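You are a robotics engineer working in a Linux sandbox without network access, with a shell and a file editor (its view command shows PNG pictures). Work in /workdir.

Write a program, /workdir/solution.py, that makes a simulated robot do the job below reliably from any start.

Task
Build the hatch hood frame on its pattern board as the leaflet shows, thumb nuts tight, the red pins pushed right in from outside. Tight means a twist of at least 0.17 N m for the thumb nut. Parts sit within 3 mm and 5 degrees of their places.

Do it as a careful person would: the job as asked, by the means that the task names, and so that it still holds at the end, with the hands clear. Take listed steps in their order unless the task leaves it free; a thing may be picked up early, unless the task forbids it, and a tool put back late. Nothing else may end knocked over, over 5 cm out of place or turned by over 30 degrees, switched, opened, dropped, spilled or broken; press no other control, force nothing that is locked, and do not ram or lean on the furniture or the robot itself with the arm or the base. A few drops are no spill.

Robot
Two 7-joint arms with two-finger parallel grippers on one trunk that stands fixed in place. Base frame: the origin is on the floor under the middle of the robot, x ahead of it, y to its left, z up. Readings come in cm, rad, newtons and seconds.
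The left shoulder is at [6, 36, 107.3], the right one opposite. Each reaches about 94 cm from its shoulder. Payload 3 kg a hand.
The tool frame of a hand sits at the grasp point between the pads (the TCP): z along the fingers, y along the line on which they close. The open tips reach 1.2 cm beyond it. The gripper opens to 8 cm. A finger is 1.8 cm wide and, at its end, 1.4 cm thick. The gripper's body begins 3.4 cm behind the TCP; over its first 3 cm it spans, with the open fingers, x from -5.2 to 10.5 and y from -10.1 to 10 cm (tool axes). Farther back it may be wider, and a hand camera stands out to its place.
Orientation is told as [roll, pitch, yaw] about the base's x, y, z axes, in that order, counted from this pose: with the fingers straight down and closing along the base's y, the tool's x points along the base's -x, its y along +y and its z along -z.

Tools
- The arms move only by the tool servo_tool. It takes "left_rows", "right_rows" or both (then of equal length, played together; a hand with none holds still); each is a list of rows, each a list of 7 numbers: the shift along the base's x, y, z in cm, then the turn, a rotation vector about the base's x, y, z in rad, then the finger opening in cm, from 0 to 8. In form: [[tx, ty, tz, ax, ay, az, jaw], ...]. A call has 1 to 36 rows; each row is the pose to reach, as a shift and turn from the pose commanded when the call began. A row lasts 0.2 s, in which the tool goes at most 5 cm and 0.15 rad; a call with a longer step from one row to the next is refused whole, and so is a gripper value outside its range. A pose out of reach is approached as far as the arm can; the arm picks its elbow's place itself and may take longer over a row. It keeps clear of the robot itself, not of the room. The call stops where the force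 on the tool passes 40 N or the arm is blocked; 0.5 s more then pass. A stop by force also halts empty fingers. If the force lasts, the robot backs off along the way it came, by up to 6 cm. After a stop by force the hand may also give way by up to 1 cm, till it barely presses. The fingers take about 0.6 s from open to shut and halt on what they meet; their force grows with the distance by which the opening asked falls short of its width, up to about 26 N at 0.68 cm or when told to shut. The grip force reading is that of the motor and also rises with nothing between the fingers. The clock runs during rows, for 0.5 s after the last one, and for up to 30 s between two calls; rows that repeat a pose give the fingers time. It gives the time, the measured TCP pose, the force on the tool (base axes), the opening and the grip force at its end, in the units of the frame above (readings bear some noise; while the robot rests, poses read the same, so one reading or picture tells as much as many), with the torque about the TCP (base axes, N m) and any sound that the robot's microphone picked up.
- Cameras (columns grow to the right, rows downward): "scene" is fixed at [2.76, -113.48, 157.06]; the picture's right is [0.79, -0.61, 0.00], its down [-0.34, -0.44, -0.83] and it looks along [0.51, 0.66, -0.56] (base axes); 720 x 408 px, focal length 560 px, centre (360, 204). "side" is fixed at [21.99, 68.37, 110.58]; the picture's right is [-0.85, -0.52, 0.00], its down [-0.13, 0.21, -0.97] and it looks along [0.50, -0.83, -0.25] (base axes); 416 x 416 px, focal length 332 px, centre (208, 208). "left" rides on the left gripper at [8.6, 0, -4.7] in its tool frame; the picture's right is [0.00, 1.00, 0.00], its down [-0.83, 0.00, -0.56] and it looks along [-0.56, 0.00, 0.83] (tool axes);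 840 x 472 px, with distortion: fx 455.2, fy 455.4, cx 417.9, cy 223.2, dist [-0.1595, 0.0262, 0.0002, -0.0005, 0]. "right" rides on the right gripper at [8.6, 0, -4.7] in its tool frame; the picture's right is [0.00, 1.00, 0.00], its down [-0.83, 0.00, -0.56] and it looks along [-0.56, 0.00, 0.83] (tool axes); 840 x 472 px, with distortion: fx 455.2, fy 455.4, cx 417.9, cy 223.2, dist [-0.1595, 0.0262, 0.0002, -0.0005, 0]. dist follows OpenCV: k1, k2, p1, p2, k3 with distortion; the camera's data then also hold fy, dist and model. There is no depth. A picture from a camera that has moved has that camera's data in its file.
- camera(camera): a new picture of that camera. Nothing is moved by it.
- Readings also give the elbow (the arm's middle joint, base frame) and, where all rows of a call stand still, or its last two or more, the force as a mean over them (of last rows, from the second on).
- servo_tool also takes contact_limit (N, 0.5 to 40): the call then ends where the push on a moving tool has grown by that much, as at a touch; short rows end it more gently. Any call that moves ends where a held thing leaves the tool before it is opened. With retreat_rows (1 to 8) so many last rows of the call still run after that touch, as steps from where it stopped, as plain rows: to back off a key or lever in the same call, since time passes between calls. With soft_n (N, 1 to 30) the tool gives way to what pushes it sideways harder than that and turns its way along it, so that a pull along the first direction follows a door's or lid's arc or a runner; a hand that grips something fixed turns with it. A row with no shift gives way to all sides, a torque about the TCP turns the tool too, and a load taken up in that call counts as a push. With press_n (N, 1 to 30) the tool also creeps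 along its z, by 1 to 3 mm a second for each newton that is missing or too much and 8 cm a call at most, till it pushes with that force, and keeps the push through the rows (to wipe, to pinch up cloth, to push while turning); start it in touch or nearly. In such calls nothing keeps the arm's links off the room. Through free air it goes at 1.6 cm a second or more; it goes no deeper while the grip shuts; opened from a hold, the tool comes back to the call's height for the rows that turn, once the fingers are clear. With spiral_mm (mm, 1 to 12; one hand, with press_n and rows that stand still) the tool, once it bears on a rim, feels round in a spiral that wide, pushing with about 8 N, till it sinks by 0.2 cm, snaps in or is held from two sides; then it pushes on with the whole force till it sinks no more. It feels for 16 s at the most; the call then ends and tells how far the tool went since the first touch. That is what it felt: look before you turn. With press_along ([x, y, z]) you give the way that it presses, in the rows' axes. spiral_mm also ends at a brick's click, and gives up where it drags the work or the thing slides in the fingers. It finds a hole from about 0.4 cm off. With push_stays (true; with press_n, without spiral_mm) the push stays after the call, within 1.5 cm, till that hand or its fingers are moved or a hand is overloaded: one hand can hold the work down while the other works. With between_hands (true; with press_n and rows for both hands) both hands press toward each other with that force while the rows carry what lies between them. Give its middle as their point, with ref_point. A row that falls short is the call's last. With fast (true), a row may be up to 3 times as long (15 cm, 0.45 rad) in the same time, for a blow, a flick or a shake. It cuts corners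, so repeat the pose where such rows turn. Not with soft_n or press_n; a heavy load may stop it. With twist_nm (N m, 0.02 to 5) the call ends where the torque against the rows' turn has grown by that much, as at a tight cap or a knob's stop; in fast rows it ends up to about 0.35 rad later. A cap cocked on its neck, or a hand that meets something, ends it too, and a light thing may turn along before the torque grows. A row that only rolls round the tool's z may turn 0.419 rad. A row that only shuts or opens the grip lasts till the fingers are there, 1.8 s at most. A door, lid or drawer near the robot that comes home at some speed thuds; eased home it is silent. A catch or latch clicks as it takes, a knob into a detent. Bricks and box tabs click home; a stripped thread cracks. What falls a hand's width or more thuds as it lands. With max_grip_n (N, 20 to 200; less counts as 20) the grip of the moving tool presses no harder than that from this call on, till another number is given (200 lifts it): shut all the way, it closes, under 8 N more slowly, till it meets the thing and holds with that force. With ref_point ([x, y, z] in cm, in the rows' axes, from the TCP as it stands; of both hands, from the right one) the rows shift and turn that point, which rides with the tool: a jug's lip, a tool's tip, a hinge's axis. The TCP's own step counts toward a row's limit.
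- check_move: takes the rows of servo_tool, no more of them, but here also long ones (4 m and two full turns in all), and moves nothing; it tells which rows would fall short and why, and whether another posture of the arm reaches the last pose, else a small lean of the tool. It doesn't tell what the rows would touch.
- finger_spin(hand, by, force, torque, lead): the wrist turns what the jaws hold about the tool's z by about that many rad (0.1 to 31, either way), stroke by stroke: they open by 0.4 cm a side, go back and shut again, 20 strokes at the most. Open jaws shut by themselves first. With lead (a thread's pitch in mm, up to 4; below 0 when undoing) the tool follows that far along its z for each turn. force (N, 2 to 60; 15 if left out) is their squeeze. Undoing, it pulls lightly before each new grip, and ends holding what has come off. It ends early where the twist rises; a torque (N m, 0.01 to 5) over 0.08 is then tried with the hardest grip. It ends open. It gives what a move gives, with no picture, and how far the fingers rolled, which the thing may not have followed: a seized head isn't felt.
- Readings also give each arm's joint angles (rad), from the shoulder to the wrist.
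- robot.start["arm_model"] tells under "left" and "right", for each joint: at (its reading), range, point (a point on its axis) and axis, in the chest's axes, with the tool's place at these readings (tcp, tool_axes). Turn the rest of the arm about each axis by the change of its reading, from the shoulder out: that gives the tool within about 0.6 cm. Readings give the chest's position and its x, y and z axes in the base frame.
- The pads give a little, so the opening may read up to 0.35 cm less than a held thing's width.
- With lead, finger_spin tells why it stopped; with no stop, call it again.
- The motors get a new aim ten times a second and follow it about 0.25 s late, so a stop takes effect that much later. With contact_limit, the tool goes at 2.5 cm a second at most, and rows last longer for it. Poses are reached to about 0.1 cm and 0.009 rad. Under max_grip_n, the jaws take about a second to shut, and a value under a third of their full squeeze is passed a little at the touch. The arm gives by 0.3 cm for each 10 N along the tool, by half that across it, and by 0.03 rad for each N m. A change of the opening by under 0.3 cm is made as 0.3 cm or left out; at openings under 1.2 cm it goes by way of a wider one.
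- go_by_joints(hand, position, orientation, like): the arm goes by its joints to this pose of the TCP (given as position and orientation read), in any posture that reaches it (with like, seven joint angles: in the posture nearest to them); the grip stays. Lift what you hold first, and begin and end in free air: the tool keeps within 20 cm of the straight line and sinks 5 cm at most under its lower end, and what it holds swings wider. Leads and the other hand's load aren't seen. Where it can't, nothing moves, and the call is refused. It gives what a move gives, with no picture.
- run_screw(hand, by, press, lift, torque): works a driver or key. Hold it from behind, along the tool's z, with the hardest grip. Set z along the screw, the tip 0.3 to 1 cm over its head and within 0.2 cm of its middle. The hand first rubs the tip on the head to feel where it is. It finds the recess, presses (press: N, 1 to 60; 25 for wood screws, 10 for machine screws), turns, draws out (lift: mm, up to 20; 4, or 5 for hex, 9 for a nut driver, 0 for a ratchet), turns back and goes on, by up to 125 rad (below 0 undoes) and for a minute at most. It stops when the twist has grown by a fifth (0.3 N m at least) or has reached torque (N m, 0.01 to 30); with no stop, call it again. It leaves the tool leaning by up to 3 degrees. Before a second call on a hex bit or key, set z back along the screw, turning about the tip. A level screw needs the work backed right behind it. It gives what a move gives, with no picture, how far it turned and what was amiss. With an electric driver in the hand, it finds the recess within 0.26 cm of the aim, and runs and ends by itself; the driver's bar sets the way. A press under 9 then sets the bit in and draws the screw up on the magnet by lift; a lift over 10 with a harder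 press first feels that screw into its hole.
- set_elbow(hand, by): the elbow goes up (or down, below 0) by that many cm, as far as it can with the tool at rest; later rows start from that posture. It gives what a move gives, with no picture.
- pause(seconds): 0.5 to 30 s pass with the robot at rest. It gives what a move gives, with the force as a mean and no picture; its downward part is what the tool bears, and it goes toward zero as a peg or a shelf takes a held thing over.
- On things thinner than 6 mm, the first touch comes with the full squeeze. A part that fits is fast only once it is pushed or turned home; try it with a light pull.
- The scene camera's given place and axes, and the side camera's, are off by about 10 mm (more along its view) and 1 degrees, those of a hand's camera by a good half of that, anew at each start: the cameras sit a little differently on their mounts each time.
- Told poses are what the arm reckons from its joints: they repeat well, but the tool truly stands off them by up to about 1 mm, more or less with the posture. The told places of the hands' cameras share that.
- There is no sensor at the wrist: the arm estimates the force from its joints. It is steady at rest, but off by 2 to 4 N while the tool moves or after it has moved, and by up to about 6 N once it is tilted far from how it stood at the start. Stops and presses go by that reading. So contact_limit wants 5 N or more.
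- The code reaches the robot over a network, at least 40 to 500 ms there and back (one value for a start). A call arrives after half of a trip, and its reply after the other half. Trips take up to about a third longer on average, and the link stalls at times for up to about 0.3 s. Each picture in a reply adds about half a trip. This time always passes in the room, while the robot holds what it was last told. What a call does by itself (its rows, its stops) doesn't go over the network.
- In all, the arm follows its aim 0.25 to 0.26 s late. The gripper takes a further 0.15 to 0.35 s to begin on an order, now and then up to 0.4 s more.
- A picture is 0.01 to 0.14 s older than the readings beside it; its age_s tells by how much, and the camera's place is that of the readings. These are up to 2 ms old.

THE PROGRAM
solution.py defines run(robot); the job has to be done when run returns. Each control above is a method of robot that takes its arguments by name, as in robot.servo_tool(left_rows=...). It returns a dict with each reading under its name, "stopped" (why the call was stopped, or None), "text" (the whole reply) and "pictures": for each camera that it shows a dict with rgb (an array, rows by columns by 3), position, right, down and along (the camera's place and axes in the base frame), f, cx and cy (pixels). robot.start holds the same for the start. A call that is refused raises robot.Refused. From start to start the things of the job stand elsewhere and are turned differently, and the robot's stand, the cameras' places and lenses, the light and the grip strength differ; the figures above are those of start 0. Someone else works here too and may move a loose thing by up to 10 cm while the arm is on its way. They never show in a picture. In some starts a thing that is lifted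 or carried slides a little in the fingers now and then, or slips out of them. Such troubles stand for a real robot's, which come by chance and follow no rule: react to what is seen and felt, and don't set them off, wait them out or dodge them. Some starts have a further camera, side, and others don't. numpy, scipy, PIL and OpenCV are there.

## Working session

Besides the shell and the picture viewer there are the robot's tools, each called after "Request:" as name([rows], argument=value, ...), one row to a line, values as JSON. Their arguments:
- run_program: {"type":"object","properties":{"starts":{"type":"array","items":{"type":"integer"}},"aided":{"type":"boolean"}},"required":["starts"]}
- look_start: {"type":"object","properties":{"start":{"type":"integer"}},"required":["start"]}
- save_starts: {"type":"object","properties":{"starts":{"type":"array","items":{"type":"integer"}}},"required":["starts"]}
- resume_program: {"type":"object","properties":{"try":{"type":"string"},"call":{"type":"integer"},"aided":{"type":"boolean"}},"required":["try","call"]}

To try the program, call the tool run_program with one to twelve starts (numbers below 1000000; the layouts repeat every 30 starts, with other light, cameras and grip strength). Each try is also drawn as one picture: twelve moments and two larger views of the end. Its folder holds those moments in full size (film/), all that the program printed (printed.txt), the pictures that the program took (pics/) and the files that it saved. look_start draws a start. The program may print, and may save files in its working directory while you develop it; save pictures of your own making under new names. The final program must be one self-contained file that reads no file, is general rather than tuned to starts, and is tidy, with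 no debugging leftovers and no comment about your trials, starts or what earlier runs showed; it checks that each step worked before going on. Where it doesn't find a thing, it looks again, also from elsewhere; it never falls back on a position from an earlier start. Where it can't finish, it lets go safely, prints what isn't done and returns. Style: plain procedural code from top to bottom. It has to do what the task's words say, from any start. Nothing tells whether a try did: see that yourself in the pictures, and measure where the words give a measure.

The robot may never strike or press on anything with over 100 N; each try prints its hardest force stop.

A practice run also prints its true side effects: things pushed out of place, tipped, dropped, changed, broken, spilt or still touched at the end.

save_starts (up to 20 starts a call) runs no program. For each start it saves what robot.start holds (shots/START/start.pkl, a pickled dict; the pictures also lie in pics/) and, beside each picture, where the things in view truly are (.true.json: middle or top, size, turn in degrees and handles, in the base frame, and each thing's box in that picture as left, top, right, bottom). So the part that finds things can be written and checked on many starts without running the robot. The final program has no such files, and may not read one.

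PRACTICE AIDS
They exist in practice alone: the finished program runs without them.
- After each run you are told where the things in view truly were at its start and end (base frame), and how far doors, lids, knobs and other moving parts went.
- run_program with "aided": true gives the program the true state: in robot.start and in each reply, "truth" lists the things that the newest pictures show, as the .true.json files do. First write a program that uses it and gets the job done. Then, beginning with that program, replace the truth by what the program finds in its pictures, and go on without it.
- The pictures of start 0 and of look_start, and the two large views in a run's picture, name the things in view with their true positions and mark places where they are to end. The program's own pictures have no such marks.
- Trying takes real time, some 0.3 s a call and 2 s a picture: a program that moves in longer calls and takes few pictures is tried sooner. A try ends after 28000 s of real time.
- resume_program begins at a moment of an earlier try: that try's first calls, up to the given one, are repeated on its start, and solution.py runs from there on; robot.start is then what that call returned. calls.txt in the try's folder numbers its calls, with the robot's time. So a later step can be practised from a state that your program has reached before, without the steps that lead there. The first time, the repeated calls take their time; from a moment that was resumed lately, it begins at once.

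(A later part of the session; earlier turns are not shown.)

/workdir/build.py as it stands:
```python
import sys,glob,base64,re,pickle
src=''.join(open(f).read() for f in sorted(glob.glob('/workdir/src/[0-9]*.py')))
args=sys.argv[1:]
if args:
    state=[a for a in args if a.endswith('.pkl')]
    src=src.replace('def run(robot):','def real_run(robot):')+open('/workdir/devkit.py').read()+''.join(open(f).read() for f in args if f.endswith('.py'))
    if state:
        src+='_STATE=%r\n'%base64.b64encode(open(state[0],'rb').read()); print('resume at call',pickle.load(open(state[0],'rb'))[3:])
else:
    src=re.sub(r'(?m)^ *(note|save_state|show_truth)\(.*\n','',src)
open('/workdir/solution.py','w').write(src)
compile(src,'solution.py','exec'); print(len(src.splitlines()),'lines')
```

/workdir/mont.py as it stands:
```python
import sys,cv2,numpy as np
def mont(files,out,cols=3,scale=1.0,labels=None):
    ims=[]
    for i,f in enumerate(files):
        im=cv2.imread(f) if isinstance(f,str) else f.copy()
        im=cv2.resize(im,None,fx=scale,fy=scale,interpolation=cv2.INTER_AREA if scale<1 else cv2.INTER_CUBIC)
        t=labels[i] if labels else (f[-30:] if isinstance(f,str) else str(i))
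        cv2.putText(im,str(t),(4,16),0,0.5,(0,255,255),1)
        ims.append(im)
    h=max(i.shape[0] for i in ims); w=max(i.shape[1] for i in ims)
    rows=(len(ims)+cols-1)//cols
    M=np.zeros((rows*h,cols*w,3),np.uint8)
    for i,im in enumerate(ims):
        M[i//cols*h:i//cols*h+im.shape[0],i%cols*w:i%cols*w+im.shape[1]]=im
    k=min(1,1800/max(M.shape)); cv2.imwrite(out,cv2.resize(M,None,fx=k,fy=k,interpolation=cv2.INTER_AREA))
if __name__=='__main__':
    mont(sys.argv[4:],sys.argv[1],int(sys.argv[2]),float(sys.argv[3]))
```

```bash
cd /workdir && cat src/8_handling.py
```

```text
# ---------------------------------------------------------------- taking and fitting parts

def anchor(view, about):
    """Corrects the place of a view's camera by where it sees the board and what is built on it."""
    hand, built = view["hand"], [thing for thing in things if thing["built"]]
    body = join(*[placed(thing["pose"], SHAPES[thing["kind"]]) for thing in built])
    body["edges"] = body["edges"][norm(body["edges"][:, :3] - about, axis=1) < 19]
    blockers = grown(solids_near(rigid(about), *built), 0.4)
    seen, quality, count = fit_pose(body, [view], rigid(rig["drift"][hand]), [0.1, 0.1, 0.1, 0.004, 0.004, 0.004], blockers, rigid(about))
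    note("anchor", hand, quality, count, transform(seen, about) - about, turn_between(np.eye(4), seen))
    if quality < 0.25:
        seen = rigid(rig["drift"][hand])
    rig["drift"][hand] = transform(seen, about) - about
    view["eye"] = inv(seen) @ view["eye"]
    return view


def measure(part, views, axes, spread, wide_spread):
    """Refines the pose of a part, if the views show it there. A pose farther off has to fit clearly better."""
    kind, blockers = part["kind"], solids_near(part["pose"], part)
    near, far = (fit_pose(SHAPES[kind], views, part["pose"], s, blockers, axes) for s in (spread, wide_spread))
    pose, quality, count = far if far[1] > near[1] + (0.06 if far[2] > 0.5 * near[2] else 0.3) and far[2] > 30 else near
    note("measure", kind, quality, count, p6(inv(part["pose"]) @ pose), "near %.2f far %.2f" % (near[1], far[1]), "colour %.2f" % colour_share(kind, views, pose, blockers))
    if quality < LEAST_QUALITY[kind] or count < 20:
        return False
    part["pose"] = pose
    return True


def sees_resting(part, hand, grip):
    """Measures a loose part from the hand that is about to take it, or has just let it go."""
    kind, pose = part["kind"], part["pose"]
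    spread = resting_spread(kind) if tilt_of(pose) < 0.01 else np.array([0.2, 0.2, 0.1, *[0.1 / RADII[kind]] * 3])
    seen = measure(part, [look(hand)], level_axes(pose, (pose @ grip["pose"])[:3, 3]), spread, spread * (4, 4, 1, 1, 1, 4))
    part["pose"] = rested(kind, part["pose"])
    return seen


def misfit(part, pose):
    """The shift and turn that take a part to the pose, without the turn about its own axis that a round part is free to have."""
    shift, free = pose[:3, 3] - part["pose"][:3, 3], {"nut": 2, "pin": 0}.get(part["kind"])
    return shift, turn_between(part["pose"], pose) if free is None else cross(part["pose"][:3, free], pose[:3, free])


def sits_at(part, pose, slack=1.0):
    shift, turn = misfit(part, pose)
    return np.abs(shift).max() < 0.25 * slack and norm(turn) < 0.07 * slack


def holding(hand, grip):
    width = float(reading(hand, "finger_gap"))
    return width > 0.3 if grip["use"] == "drag" else -0.45 < width - grip["width"] < 0.3


def let_go(hand, grip):
    """Opens the fingers and draws them back."""
    part, rig["held"][hand] = rig["held"][hand], None
    if part:
        part["pose"] = tool(hand) @ part["in_hand"]
    set_fingers(hand, grip["opening"])
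    move(hand, backed_off(tool(hand)), step=1.5)


def feel_toward(hand, target, force, step=0.5):
    """Moves until the hand meets something that pushes back, and eases off. Returns how far it stayed short of the target."""
    start, length, reached = tool(hand), max(distance(tool(hand), target), 0.01), 0.0
    while True:
        stopped = move(hand, target, step=step, contact_limit=force)
        before, reached = reached, (read_pose(hand) - start)[:3, 3] @ unit((target - start)[:3, 3])
        there = between_poses(start, target, reached / length)
        rig["pose"][hand] = there if stopped else target
        note("feel", bool(stopped), length - reached, reading(hand, "wrist_force"))
        if not stopped or reached < before + 0.1:
            break
    if not stopped and length - reached > 0.2:
        move(hand, there)
    return length - reached


def take(part, hand, grip):
    """Grips a part where it is seen to be, and lifts it unless it is to be dragged."""
    kind, expected = part["kind"], part["pose"] @ grip["pose"]
    rig["opening"][hand] = grip["opening"]
    travel(hand, backed_off(expected))
    if not sees_resting(part, hand, grip):
        raise Trouble(f"the {kind} is not where it was")
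    target = part["pose"] @ grip["pose"]
    if distance(target, expected) > 0.5 and strain(hand, target, grip["opening"], obstacles(hand), part["way"]) == np.inf:
        raise Trouble(f"the {kind} has moved")
    move(hand, backed_off(target, 3.5))
    if feel_toward(hand, target, 12, 1.0) > 0.3:
        move(hand, backed_off(target))
        raise Trouble(f"something is in the way to the {kind}")
    set_fingers(hand, 0.0, max_grip_n=200)
    note("shut", reading(hand, "finger_gap"), reading(hand, "grasp_force"), reading(hand, "wrist_force"))
    if not holding(hand, grip):
        let_go(hand, grip)
        raise Trouble(f"the fingers missed the {kind}")
    way, rig["held"][hand] = part["way"], part
    part.update(in_hand=inv(grip["pose"]), grip=grip, taken_from=part["pose"], way=LIFTS.get(kind, 2.3) * Z)
    if grip["use"] != "drag" and (move(hand, shifted(target, way), step=1.0) or not holding(hand, grip)):
        raise Trouble(f"the {kind} did not come up")


def put_down(part, hand, grip, pose):
    """Drags or carries the held part to a resting place. If it has turned in the fingers, being set down may turn it back."""
    kind, target = part["kind"], pose @ inv(part["in_hand"])
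    if grip["use"] == "drag":
        feel_toward(hand, target, 15)
    else:
        if not reachable(hand, target) or room(hand, target, grip["opening"], clouds(part)) < -0.1:
            target = pose @ grip["pose"]
        sag = max(0.0, lowest(solids_of(kind, pose)) - lowest(solids_of(kind, target @ part["in_hand"])))
        travel(hand, shifted(target, part["way"] + sag * Z))
        tips = lowest(robot_solids(hand, target, grip["opening"])[:6]) - lowest(solids_of(kind, pose))
        feel_toward(hand, shifted(target, -np.clip(tips - 0.1, 0, 0.2) * Z), 8)
    let_go(hand, grip)


def empty(hand):
    """Puts back what a hand still holds after a mishap, or failing that lowers it till it touches and lets go."""
    part = rig["held"][hand]
    if part and holding(hand, part["grip"]) and part["grip"]["use"] != "drag":
        try:
            park(OTHER[hand])
            put_down(part, hand, part["grip"], part["taken_from"])
        except Trouble as trouble:
            print(f"The {part['kind']} can't be put back: {trouble}.")
    if rig["held"][hand]:
        if reading(hand, "finger_gap") > 0.3:
            height = lowest(solids_of(part["kind"], tool(hand) @ part["in_hand"])) - bench["top"]
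            feel_toward(hand, shifted(tool(hand), -height * Z), 8, 1.0)
        let_go(hand, part["grip"])


MATING_SPOTS = {"bow": [(x, s * STUD_Y, z) for s in SIGNS for x in (-1, 1) for z in (0, 1.5, -2, -3.5)],
                "mount": [(x, y, z) for x in (-1, 1, 3) for y in (-1, 1) for z in (PLATE_THICKNESS, -2)]}


def sees_held(part, hand, grip, afresh):
    """Finds where the held part is against the assembly, by the hand's own camera or by that of the other hand."""
    kind, viewer = part["kind"], OTHER[hand] if grip["use"] == "watched" else hand
    catch_up(hand)
    part["pose"], views = tool(hand) @ part["in_hand"], []
    for _ in range(2 if afresh and viewer != hand else 0):
        spots = transform(part["pose"], MATING_SPOTS[kind])
        views += filter(None, [observe(viewer, spots, (16, 22, 28, 34), views, -0.3, part)])
    views = [anchor(view, part["pose"][:3, 3]) for view in views or [look(viewer)]]
    size = 0.2 if afresh else 0.07
    spread = [size] * 3 + ([size / 12] * 3 if kind == "bow" else [0.02, 0.04, 0.02])
    wide_spread = [0.5, size, 0.5, spread[3], 0.12, spread[5]]
    seen = holding(hand, grip) and measure(part, views, inv(part["in_hand"]), spread, wide_spread)
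    part["in_hand"] = inv(tool(hand)) @ part["pose"]
    return seen


def measure_held(part, hand, grip, afresh):
    if not sees_held(part, hand, grip, afresh) and not sees_held(part, hand, grip, True):
        raise Trouble(f"the {part['kind']} has slipped")


def align(part, hand, grip, target, way):
    """Corrects and looks until the held part is at the target. Each correction ends along the way in, which takes up the arm's play."""
    extent = {"pad": STUD_X, "batten": 11, "bow": STUD_Y}.get(part["kind"], 3)
    for attempt in range(6):
        shift, turn = misfit(part, target)
        note("align", shift, turn)
        if norm(cross(shift, unit(way))) + extent * abs(turn @ unit(way)) < 0.05 + 0.01 * attempt and norm(turn) < 0.02 and norm(shift) < 0.15:
            return
        aim = shifted(turned(tool(hand), turn, part["pose"][:3, 3]), shift)
        if not reachable(hand, shifted(aim, -way), -0.4) or room(hand, shifted(aim, -way), grip["width"], obstacles(hand, part)) < -0.35:
            raise Trouble(f"the {part['kind']} can't be fitted as it is held")
        move(hand, shifted(aim, 0.4 * unit(way)), aim, step=0.6)
        measure_held(part, hand, grip, False)


def lean_in(hand, bow, out):
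    """Starts a bow in its forks with one foot first, and sweeps that foot outward till it leans on the wall of its fork.

    From there the other foot finds its fork even if the two stand a little too near together.
    """
    start, feet = tool(hand), bow["pose"][:3, 3]
    path = [(0.035, -0.25, 0.0), (0.0, 0.45, 0.92), (0.0, 0.05, 1.35)]
    for tilt, aside, down in path:
        if move(hand, shifted(turned(start, tilt * cross(Z, out), feet), aside * out - down * Z), step=0.08, contact_limit=10):
            break
        note("leaned", reading(hand, "position"), reading(hand, "wrist_force"), reading(hand, "ft_torque"))


def push_home(part, hand, goal, attempt):
    """Pushes the held part in, and feels round for the hole in later attempts. Returns how far it stayed short."""
    kind, inward = part["kind"], -unit(goal["way"])
    start, (shift, turn) = tool(hand), misfit(part, goal["pose"])
    bottom = shifted(turned(start, turn / 2, part["pose"][:3, 3]), shift + 0.15 * inward)
    if kind == "bow" and attempt:
        lean_in(hand, part, (-1) ** attempt * goal["pose"][:3, 1])
    left = feel_toward(hand, bottom, 10, 0.4) - 0.15
    if 0.3 < left < (1.4 if kind == "bow" else 9 * attempt):
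        play(hand, [tool(hand)] * 3, press_n=10, spiral_mm=3, press_along=inward.tolist())
        rig["pose"][hand] = read_pose(hand)
        left = (shift - (tool(hand) - start)[:3, 3]) @ inward
        note("spiral", left)
    if kind == "pin" and left < 1.5:
        left = feel_toward(hand, shifted(tool(hand), (left + 1.0) * inward), 30, 0.2) - 1.0
    note("pushed", left)
    return left


def fit_in(part, hand, grip, goal):
    """Takes the held part to its goal, puts it in and lets go."""
    kind, way = part["kind"], goal["way"]
    hover = shifted(goal["pose"], way)
    if "aside" in goal:
        travel(hand, within_reach(hand, shifted(hover, goal["aside"]) @ inv(part["in_hand"])))
        measure_held(part, hand, grip, True)
    travel(hand, within_reach(hand, shifted(hover, 1.5 * Z) @ inv(part["in_hand"])))
    measure_held(part, hand, grip, True)
    for attempt in range(4):
        align(part, hand, grip, hover, way)
        start = tool(hand)
        left = push_home(part, hand, goal, attempt)
        if not holding(hand, grip):
            raise Trouble(f"the {kind} has slipped")
        if left < 0.3 and (not sees_held(part, hand, grip, False) or sits_at(part, goal["pose"], 2 if kind in ("nut", "pin") else 1.2)):
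            note("seated", *misfit(part, goal["pose"]))
            let_go(hand, grip)
            return
        note("not seated", left, *misfit(part, goal["pose"]))
        move(hand, shifted(tool(hand), (start - tool(hand))[:3, 3] @ unit(way) * unit(way)), step=0.6)
        measure_held(part, hand, grip, True)
    raise Trouble(f"the {kind} did not go in")


# ---------------------------------------------------------------- thumb nuts

TIGHT, NUT_OPENING = 0.17, 3.1


def strokes(nut):
    """The longest clockwise sweep round the nut that a hand can make, leaning no more than it has to. Returns the hand and its poses."""
    points = clouds(nut)
    options = []
    for hand, pitch in itertools.product(HANDS, (0, 0.25, -0.25, 0.35, -0.35, 0.45, -0.45)):
        sweep = []
        for yaw in np.arange(2 * pi, -2 * pi, -0.13):
            pose = rigid(nut["pose"][:3, 3]) @ grip((0, 0, 2.35), 0, "fit", yaw, pitch, tips=False)["pose"]
            if reachable(hand, pose, 0.3) and abs(posture(hand, pose)[1][2, 1]) < 0.45 and room(hand, pose, NUT_OPENING, points) > 0.05:
                sweep = sweep[-23 if pitch else -36:] + [pose]
                options.append((len(sweep) * (1 if pitch else 2) - 8 * abs(pitch) - 0.05 * posture(hand, pose)[2], hand, sweep))
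            else:
                sweep = []
    _, hand, sweep = max(options, key=lambda option: option[0], default=(0, None, []))
    if len(sweep) < 6:
        raise Trouble("there is no room to turn the nut")
    return hand, sweep


def swing(hand, poses):
    """Turns the hand round a nut through the poses, and faster where it only has to roll."""
    upright = poses[0][2, 2] < -0.999
    if play(hand, poses[::3] + poses[-1:] * 2, fast=True) if upright else play(hand, poses):
        set_fingers(hand, NUT_OPENING)
        move(hand, backed_off(tool(hand)))
        raise Trouble("the hand was stopped while it turned the nut")


def stroke(hand, poses, probing):
    """Grips the nut, turns it and lets go. Returns the gaps and twists that were read near the end, or all along if probing."""
    gaps, twists = [set_fingers(hand, 0.0, max_grip_n=30)], []
    for phase in np.split(np.array(poses), np.arange(2 if probing else len(poses) - 4, len(poses), 2)):
        swing(hand, list(phase))
        gaps.append(float(reading(hand, "finger_gap")))
        twists.append(float(reading(hand, "ft_torque")[2]))
    note("stroke", gaps, twists, reading(hand, "wrist_force"), reading(hand, "grasp_force"))
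    set_fingers(hand, NUT_OPENING)
    return gaps, twists


def tighten(nut):
    """Turns a nut till the grip slips over its lobes, which takes about twice the twist asked for. Returns the hand.

    The twist is checked against what the arm felt while the nut ran free.
    """
    hand, sweep = strokes(nut)
    note("strokes", hand, len(sweep), *yaw_and_lean(hand, sweep[0]), *yaw_and_lean(hand, sweep[-1]))
    middle, slips, free, hardest = len(sweep) // 2, 0, [0.0], -np.inf
    park(OTHER[hand])
    rig["opening"][hand] = NUT_OPENING
    travel(hand, backed_off(sweep[middle]))
    anchor(look(hand), nut["pose"][:3, 3])
    sweep = [shifted(pose, rig["drift"][hand]) for pose in sweep]
    if feel_toward(hand, sweep[middle], 12, 1.0) > 0.3:
        move(hand, backed_off(sweep[middle]))
        raise Trouble("the fingers did not get round the nut")
    poses, probing = sweep[:middle + 1], False
    for _ in range(int(60 / (0.13 * len(sweep))) + 10):
        swing(hand, poses[::-1])
        poses = sweep[:12] if probing else sweep
        gaps, twists = stroke(hand, poses, probing)
        slips += any(later > earlier + 0.05 for earlier, later in itertools.combinations(gaps, 2))
        probing = slips > 0 or np.ptp(gaps) > 0.08
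        if slips:
            hardest = max(hardest, *twists)
        elif not probing:
            free += twists
        if slips >= 2 and hardest - np.median(free) >= TIGHT:
            move(hand, backed_off(tool(hand)))
            return hand
    move(hand, backed_off(tool(hand)))
    raise Trouble("the nut did not come tight")
```

```bash
cd /workdir && cat src/9_job.py; cat devkit.py exp/full.py exp/go.py exp/chaos.py exp/c_bow.py; ls exp runs
```

```text
# ---------------------------------------------------------------- the job

PLACES = [(1, 1), (1, -1), (-1, 1), (-1, -1)]
STEPS = ([("pad", 0, -1), ("pad", 0, 1)] + [(kind, *place) for kind in ("mount", "nut") for place in PLACES]
         + [("bow", 1, 0), ("bow", -1, 0)] + [("pin", *place) for place in PLACES] + [("batten", 0, sy) for sy in (1, 0, -1)])


def built(kind, near):
    """The built part of this kind that is nearest to a place on the board."""
    return min((thing for thing in things if thing["kind"] == kind and thing["built"]),
               key=lambda thing: norm(thing["pose"][:3, 3] - transform(bench["board"], near)))


def mount_pose(on_stud, pad):
    """A mount's pose that shares the misfit between the stud and the pad's peg, and has its fork a bow's width from the other."""
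    peg = min(transform(inv(on_stud) @ pad, [(s * 8.3, 0, PAD_THICKNESS) for s in SIGNS]) - 2.5 * X, key=norm)
    forks = [transform(inv(on_stud) @ thing["pose"], FORK_OFFSET * X) for thing in things if thing["kind"] == "mount" and thing["built"]]
    middle = (inv(on_stud) @ bench["board"])[1, 3]
    opposite = [y - FORK_SPACING * np.sign(y) for x, y, _ in forks if x > 0]
    fork = np.clip(np.mean([middle - FORK_SPACING / 2 * np.sign(middle)] + 2 * opposite), -0.08, 0.08)
    share = 2.5 / FORK_OFFSET
    stud = (peg[1] - share * fork) / (2 - share)
    return on_stud @ flat(peg[0] / 2, stud, 0, (fork - stud) / FORK_OFFSET)


def goals_for(kind, sx, sy):
    """The poses in which a part may fill its place, by the parts that it sits on, and the way out from there."""
    board, stud = bench["board"], (sx * STUD_X, sy * STUD_Y, PAD_THICKNESS)
    if kind == "pad":
        return [{"pose": board @ flat(0, sy * STUD_Y, 0, yaw), "way": 3.5 * Z, "aside": (0, -4.5 * sy, 1.5)} for yaw in (0, pi)]
    if kind == "mount":
        return [{"pose": mount_pose(board @ flat(*stud, (sx < 0) * pi), built("pad", stud)["pose"]), "way": 2.3 * Z}]
    if kind == "nut":
        return [{"pose": board @ rigid(stud) @ rigid(1.3 * Z), "way": 1.0 * Z}]
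    if kind == "bow":
        left, right = (transform(built("mount", (sx * STUD_X, s * STUD_Y, 0))["pose"], (FORK_OFFSET, 0, PLATE_THICKNESS)) for s in SIGNS)
        return [{"pose": frame((left + right) / 2, Z, s * (left - right)), "way": 3.3 * Z} for s in SIGNS]
    if kind == "pin":
        side = sx * sy
        pose = built("mount", stud)["pose"] @ flat(FORK_OFFSET, side * FORK_HALF_WIDTH, PIN_HEIGHT, -side * pi / 2)
        return [{"pose": pose @ rigid(turn=roll * X), "way": -2.9 * pose[:3, 0]} for roll in np.arange(-7, 8) / 10]
    pegs = []
    for s in SIGNS:
        bow = built("bow", (s * 11, 0, 0))["pose"]
        x, y, _ = transform(bow, (0, sy * PEG_SPACING * np.sign(bow[:3, 1] @ board[:3, 1]), BOW_HEIGHT + 1))
        pegs.append(np.array([x, y, board[2, 3] + PAD_THICKNESS + PLATE_THICKNESS + BOW_HEIGHT + 1]))
    return [{"pose": frame(np.mean(pegs, 0), Z, s * cross(Z, pegs[0] - pegs[1])), "way": 2 * Z} for s in SIGNS]


def best_move(moves, failed):
    """The cheapest move for which there is a way, or None. A grip like one that has failed counts for less."""
    def cost_of(option):
        cost, _, hand, grip, _ = option
        alike = sum(hand == other and norm(turn_between(grip["pose"], pose)) < 0.25 for other, pose in failed)
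        return cost + 0.4 * alike ** 2 if alike < 3 else np.inf

    return next((option[1:] for option in sorted(moves, key=cost_of)[:25] if cost_of(option) < np.inf and has_way(*option[1:])), None)


def choose(parts, goals, failed):
    """The next move: straight to a goal, else to a resting place, else to right a fallen part. The hand's own camera comes first."""
    for uses, relay in itertools.product((["fit"], ["fit", "watched"]), (False, True)):
        moves = [option for part in parts for option in plan(part, goals, uses, resting_places(part) if relay else ())]
        if choice := best_move(moves, failed):
            return choice
    fallen = [part for part in parts if tilt_of(part["pose"]) > 0.01]
    return (best_move([option for part in fallen for option in plan_righting(part)], failed)
            or best_move([option for part in fallen if part["kind"] == "bow" for option in plan_propping(part)], failed))


def check_built(part, viewer, pose):
    """Measures a part that has been let go, and counts it as built if it sits at the pose."""
    kind, about, views = part["kind"], pose[:3, 3], [look(viewer)]
    if kind == "bow":
        park(OTHER[viewer])
        spots = transform(pose, [(0, s * 9, z) for s in SIGNS for z in (3, 16)])
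        views += filter(None, [observe(viewer, spots, (25, 31, 37), views, 0.3, part)])
    if kind in ("nut", "pin"):
        part["pose"] = pose
    spread = np.array([0.1, 0.1, 0.05, 0.03 if kind == "pin" else 0.005, 0.005, 0.02])
    seen = measure(part, [anchor(view, about) for view in views], np.eye(4), spread, spread * (4, 4, 10, 6, 6, 3))
    note("built", kind, seen, *misfit(part, pose))
    show_truth(kind)
    if not seen or not sits_at(part, pose):
        raise Trouble(f"the {kind} does not sit right")
    if kind in ("pad", "mount"):
        offset = inv(pose) @ part["pose"]
        part["pose"] = pose @ flat(*offset[:2, 3], 0, yaw_of(offset))
    elif kind != "bow":
        part["pose"] = pose
    part["built"] = True


def finish(part, viewer, goal):
    """Tightens a part that has been put in if it is a nut, and checks it."""
    pose = goal["pose"]
    if part["kind"] == "nut":
        pose = part["pose"] = shifted(pose, -0.8 * Z)
        viewer = tighten(part)
    check_built(part, viewer, pose)


def carry_out(part, hand, grip, goal, final):
    """Takes a part to its goal, or to a stop on the way there."""
    part["hints"] = [part["pose"], goal["pose"]]
    park(OTHER[hand])
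    take(part, hand, grip)
    if final:
        fit_in(part, hand, grip, goal)
        finish(part, OTHER[hand] if part["kind"] == "bow" else hand, goal)
    else:
        put_down(part, hand, grip, goal["pose"])
        if grip["use"] == "right" or not sees_resting(part, hand, grip):
            find_again(part)


def recover(part, goal, may_stay):
    """After a mishap, frees the hands and finds the part. If it is at the goal after all, it is finished there."""
    for hand in HANDS:
        empty(hand)
    viewer = find_again(part)
    shift, turn = misfit(part, goal["pose"]) if goal else (9 * X, 9 * X)
    way = unit(goal["way"]) if goal else Z
    if norm(cross(shift, way)) < 0.45 and norm(turn) < 0.2 and -2.2 < shift @ way < 1.2:
        if part["kind"] == "nut" or may_stay and abs(shift @ way) < 0.35:
            finish(part, viewer, goal)
        elif part["kind"] == "pin":
            part.update(pose=shifted(goal["pose"], -(shift @ way) * way), way=goal["way"])


def build(kind, sx, sy):
    """Fills one place of the frame. A part that has been handled is kept to, as it may lie in the way."""
    loose = [thing for thing in things if thing["kind"] == kind and not thing["built"]]
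    goals, failed, part, goal, mishaps = goals_for(kind, sx, sy), [], None, None, 0
    for _ in range(16):
        try:
            if mishaps:
                recover(part, goal, mishaps == 1)
                mishaps = 0
            else:
                choice = (choose([one for one in loose if one is part], goals, failed) or choose(loose, goals, failed)
                          or best_move([option for one in loose for option in plan_clearing(one)], failed))
                if choice is None:
                    break
                part, hand, grip, target = choice
                goal = target if any(target is one for one in goals) else None
                note("=====plan", kind, sx, sy, hand, grip["use"], p6(grip["pose"]), "from", p6(part["pose"]), "to", p6(target["pose"]), goal is None)
                carry_out(part, hand, grip, target, goal is not None)
        except Trouble as trouble:
            print(f"Trying again, as {trouble}.")
            note("TROUBLE", trouble)
            show_truth(kind)
            save_state("t%d" % rig["readings"]["time_s"])
            failed += [] if mishaps else [(hand, grip["pose"])]
            mishaps += 1
        if part and part["built"]:
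            return
        if mishaps > 3:
            break
    raise Trouble(f"no way was found to fit a {kind}")


def withdraw():
    """Sets down what is held and takes the hands clear."""
    for action, hand in itertools.product((empty, park), HANDS):
        try:
            action(hand)
        except Trouble as trouble:
            print(f"The {hand} hand stays where it is, as {trouble}.")


def run(robot):
    rig.update(robot=robot, readings=dict(robot.start), view={}, opening=dict.fromkeys(HANDS, 8.0),
               held=dict.fromkeys(HANDS), camera_error=dict.fromkeys(HANDS, np.eye(4)),
               drift=dict.fromkeys(HANDS, np.zeros(3)), camera_offsets={hand: [] for hand in HANDS})
    rig["pose"] = {hand: read_pose(hand) for hand in HANDS}
    things.clear()
    done = 0
    try:
        survey()
        save_state("s0")
        for step in STEPS:
            build(*step)
            done += 1
            save_state("s%d" % done)
        print("The frame is built.")
    except Exception as error:
        note("CRASH", __import__("traceback").format_exc())
        save_state("crash")
        left = [kind for kind, _, _ in STEPS[done:]]
        print(f"Stopped, as {error}. Not fitted:", ", ".join(f"{left.count(kind)} x {kind}" for kind in dict.fromkeys(left)))
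    if things:
        withdraw()

# ======== development harness ========
import pickle as _pickle, time as _time, base64 as _b64, copy as _copy
np.set_printoptions(suppress=True,linewidth=200,precision=3)
def p6(T): return np.r_[T[:3,3],Rotation.from_matrix(T[:3,:3]).as_euler('xyz')]
_DEV={'pics':0,'fits':[],'base':0}
class Recorder:
    def __init__(s,robot): s._r=robot; s.start=robot.start; s.Refused=robot.Refused; s.log=[('start',{},s._slim(robot.start))]
    def _slim(s,r):
        r=dict(r); r['pictures']={k:{**v,'rgb':None} for k,v in r.get('pictures',{}).items()}; return r
    def __getattr__(s,name):
        f=getattr(s._r,name)
        def g(**kw):
            try: r=f(**kw)
            except s.Refused as e:
                s.log.append((name,kw,str(e))); raise
            if name=='camera': _DEV['pics']+=1
            s.log.append((name,kw,s._slim(r)))
            if r.get('stopped') or 'sound' in r.get('text','').lower() or 'hear' in r.get('text','').lower(): note('!!',name,(r.get('stopped') or '')[:110],[l[:120] for l in r.get('text','').split('\n') if 'sound' in l.lower() or 'hear' in l.lower()])
            return r
        return g
    def save(s):
        _pickle.dump(s.log,open('log.pkl','wb'))
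def note(*a):
    with open('notes.txt','a') as f:
        print('%4d %6.0f p%d'%(_DEV['base']+len(rig['robot'].log)-1,rig['readings']['time_s'],_DEV['pics']),*[round(x,3) if isinstance(x,float) else x for x in a],file=f)
def save_state(name):
    keep={k:v for k,v in rig.items() if k not in('robot','view')}
    keep['readings']={k:v for k,v in keep['readings'].items() if k not in('pictures','truth','text')}
    rig['robot'].save(); _pickle.dump((keep,things,bench,_DEV['base']+len(rig['robot'].log)-1),open(name+'.pkl','wb')); note('STATE',name)
def load_state(robot):
    keep,th,be,n=_pickle.loads(_b64.b64decode(_STATE)); rig.update(keep,robot=robot,view={}); things[:]=th; bench.update(be); _DEV['base']=n
    if 'covered' not in bench:
        P=np.vstack([transform(t['pose'],CLOUDS[t['kind']]) for t in things])[:,:2]; bench['covered']=(P.min(0),P.max(0))
    for t in things:
        t.setdefault('hints',[])
        if t['kind']=='nut': t['way']=LIFTS['nut']*Z
        t.setdefault('way',(3.3 if t['kind'] in('pad','bow') else 2.3)*Z)
        if not t['built'] and t['kind'] in GRIPS: t['pose']=rested(t['kind'],t['pose'])
    for h in HANDS: look(h)
def show_truth(kind):
    note('truth',*['%s/%s'%(t['centre'],t.get('yaw')) for t in rig['readings'].get('truth') or [] if t['name'].endswith(kind)])
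_make_view=make_view
def make_view(p):
    v=_make_view(p); v['pic']=_DEV['pics']; return v
_fit_pose=fit_pose
def _keep(x):
    with open('fits.pkl','ab') as f: _pickle.dump(x,f)
def fit_pose(body,views,guess,spread,blockers=(),pivot=np.eye(4)):
    r=_fit_pose(body,views,guess,spread,blockers,pivot)
    if len(views)<=3:
        kind=[k for k in SHAPES if SHAPES[k] is body]
        _keep(dict(kind=kind[0] if kind else 'assembly',body=None if kind else {'edges':body['edges'].astype(np.float32),'solids':body['solids']},views=[{**v,'image':None} for v in views],guess=guess,spread=spread,blockers=list(blockers),pivot=pivot,result=r,call=_DEV['base']+len(rig['robot'].log)-1))
    return r
def dev_begin(robot):
    rig.update(robot=robot,readings=dict(robot.start),opening={h:8.0 for h in HANDS},held={h:None for h in HANDS},
               camera_error={h:np.eye(4) for h in HANDS},camera_offsets={h:[] for h in HANDS},view={},drift={h:np.zeros(3) for h in HANDS})
    rig['pose']={h:read_pose(h) for h in HANDS}
    for h in HANDS:
        if h in robot.start.get('pictures',{}): view_from(h,robot.start['pictures'][h])
def run(robot):
    rec=Recorder(robot)
    try: dev_run(rec)
    except Exception as e:
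        import traceback; note('CRASH',traceback.format_exc()); print('CRASH',repr(e)[:150]); save_state('crash')
    finally:
        import resource; rec.save(); note('cpu',{k:v for k,v in __import__('os').environ.items() if 'THREADS' in k},cv2.getNumThreads(),_time.process_time(),'MB',resource.getrusage(resource.RUSAGE_SELF).ru_maxrss//1024)
def dev_run(robot):
    real_run(robot)
def dev_run(robot):
    load_state(robot)
    n=sum(t['built'] for t in things)-1
    for k in range(n,len(STEPS)):
        build(*STEPS[k]); save_state('s%d'%(k+1))
    withdraw()
# practice only: drops the held part once per step, early in its carry
_play=play; _follow=follow_route; _CH={'armed':False,'due':False,'rng':None}
def follow_route(hand,goal):
    held=rig['held'][hand]
    _CH['armed']=bool(held) and _CH['due'] and held['grip']['use']!='right' and distance(tool(hand),goal)>6
    try: _follow(hand,goal)
    finally: _CH['armed']=False
def play(hand,poses,**options):
    if not _CH['armed']: return _play(hand,poses,**options)
    _CH['armed']=False; _CH['due']-=1; held=rig['held'][hand]
    k=int(min(len(poses)-1,_CH['rng'].integers(3,11))); start=tool(hand); w=float(reading(hand,'finger_gap'))
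    if held['kind']=='bow':
        far=[i for i,p in enumerate(poses) if norm((p-start)[:2,3])>_CH['rng'].uniform(7,14)]; k=far[0] if far else k
        p=poses[k]; a=(p@held['in_hand'])[:3,1]; s=_CH['rng'].choice([-1,1])
        poses=poses[:k]+[turned(p,s*a*t,p[:3,3]) for t in (0.05,0.1,0.15,0.15,0.15,0.15,0.15)]; k=len(poses)-1
        if k>30: _play(hand,poses[:k-30]); poses=poses[k-30:]; k=30; start=tool(hand)
    rows=[[*(p[:3,3]-start[:3,3]),*turn_between(start,p),0.0 if i<k-3 else min(8,w+0.5)] for i,p in enumerate(poses[:k+1])]
    command('servo_tool',**{hand+'_rows':np.round(rows,4).tolist()}); rig['pose'][hand]=read_pose(hand)
    command('pause',seconds=1); set_fingers(hand,0.0); note('CHAOS drop',rig['held'][hand]['kind'],k,reading(hand,'position'))
    return True
_build=build
def build(kind,sx,sy):
    _CH['rng']=_CH['rng'] or np.random.default_rng(int(abs(bench['board'][0,3])*1000)%1000)
    _CH['due']=int(CHAOS.get(kind,0)+_CH['rng'].random())
    _build(kind,sx,sy)
CHAOS={'bow':2}
def dev_run(robot):
    load_state(robot)
    n=sum(t['built'] for t in things)-1
    for k in range(n,12):
        build(*STEPS[k]); save_state('s%d'%(k+1))
    withdraw()
exp:
bowtest.py
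c_bow.py
chaos.py
common.py
e1.py
e2.py
e3.py
e4.py
e5.py
e6.py
e7.py
e8.py
e9.py
full.py
go.py
one.py
r.py

runs:
003_start0
004_start0
005_start0
006_start0
007_start0
007_start11
007_start14
007_start2
008_start0
008_start11
009_start0
009_start11
010_start0
011_start0
012_start0
013_start0
014_start0
015_start0
015_start1
015_start2
015_start4
015_start5
015_start6
016_start1
016_start10
016_start11
016_start12
016_start13
016_start14
016_start15
016_start16
016_start3
016_start7
016_start8
016_start9
017_start4
018_start4
019_start4
020_start17
020_start18
020_start19
020_start20
020_start21
020_start22
020_start23
020_start24
020_start25
020_start26
021_start20
022_start20
023_start20
024_start22
025_start22
026_start22
027_start22
```

```bash
cd /workdir && cp -r src tmp/src_028 && python build.py exp/chaos.py exp/c_bow.py runs/020_start22/s10.pkl
```

```text
resume at call (592,)
2182 lines
```

Request:
resume_program(try="020_start22", call=592, aided=true)

```text
start 22: the program ran to its end; ended at 2273 s after 211 calls; force stops 0; side effects: hood bow0 on the floor; picture: runs/028_start22/film.png
truly, at the start (base frame, cm): teak pad middle [74.0, 11.3, 75.0], turned -84.0 degrees; teak pad middle [73.0, 19.2, 75.0], turned -89.0 degrees; deck mount middle [71.9, -50.1, 75.6], turned -103.0 degrees; quick pin middle [58.2, -14.9, 74.7], turned 165.0 degrees; deck mount middle [53.8, -39.6, 75.6], turned -178.0 degrees; quick pin middle [57.5, -23.5, 74.7], turned 175.0 degrees; deck mount middle [86.0, -53.4, 75.6], turned -14.0 degrees; quick pin middle [57.7, -31.8, 74.7], turned 176.0 degrees; deck mount middle [57.3, -51.7, 75.6], turned -156.0 degrees; quick pin middle [58.5, -42.0, 74.7], turned 171.0 degrees; hood bow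 middle [74.0, 32.1, 83.6], turned 0.0 degrees; hood bow middle [74.0, 24.9, 83.6], turned 0.0 degrees; roof batten middle [74.3, -31.0, 74.5], turned -90.0 degrees; roof batten middle [80.3, -37.3, 74.5], turned -81.0 degrees; roof batten middle [75.0, -42.9, 74.5], turned -91.0 degrees; thumb nut middle [55.7, 16.6, 75.0], turned -4.0 degrees
truly, at the end (base frame, cm): teak pad middle [75.8, -24.0, 76.2], turned -90.0 degrees; teak pad middle [75.8, 2.0, 76.2], turned 90.0 degrees; deck mount middle [84.4, -24.0, 78.0], turned -90.0 degrees; quick pin middle [58.2, -14.9, 74.7], turned 165.0 degrees; deck mount middle [84.3, 1.9, 78.0], turned -90.0 degrees; quick pin middle [57.5, -23.5, 74.7], turned 175.0 degrees; deck mount middle [67.3, -23.9, 78.0], turned 90.0 degrees; quick pin middle [57.7, -31.8, 74.7], turned 176.0 degrees; deck mount middle [67.3, 2.0, 78.0], turned 90.0 degrees; quick pin middle [58.5, -42.0, 74.7], turned 171.0 degrees; hood bow middle [36.3, 27.4, 1.3], turned -44.0 degrees; hood bow middle [78.5, 13.0, 75.6], turned 169.0 degrees; roof batten middle [74.3, -31.0, 74.5], turned -90.0 degrees; roof batten middle [80.3, -37.3, 74.5], turned -81.0 degrees; roof batten middle [75.0, -42.9, 74.5], turned -91.0 degrees; thumb nut middle [70.0, 2.0, 77.9], turned -29.0 degrees
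Trying again, as the left hand was stopped on its way.
Trying again, as the right hand was stopped on its way.
Trying again, as the bow is not where it was.
Trying again, as a bow was lost.
Trying again, as a bow was lost.
Trying again, as a bow was lost.
CRASH Trouble('no way was found to fit a bow')
```

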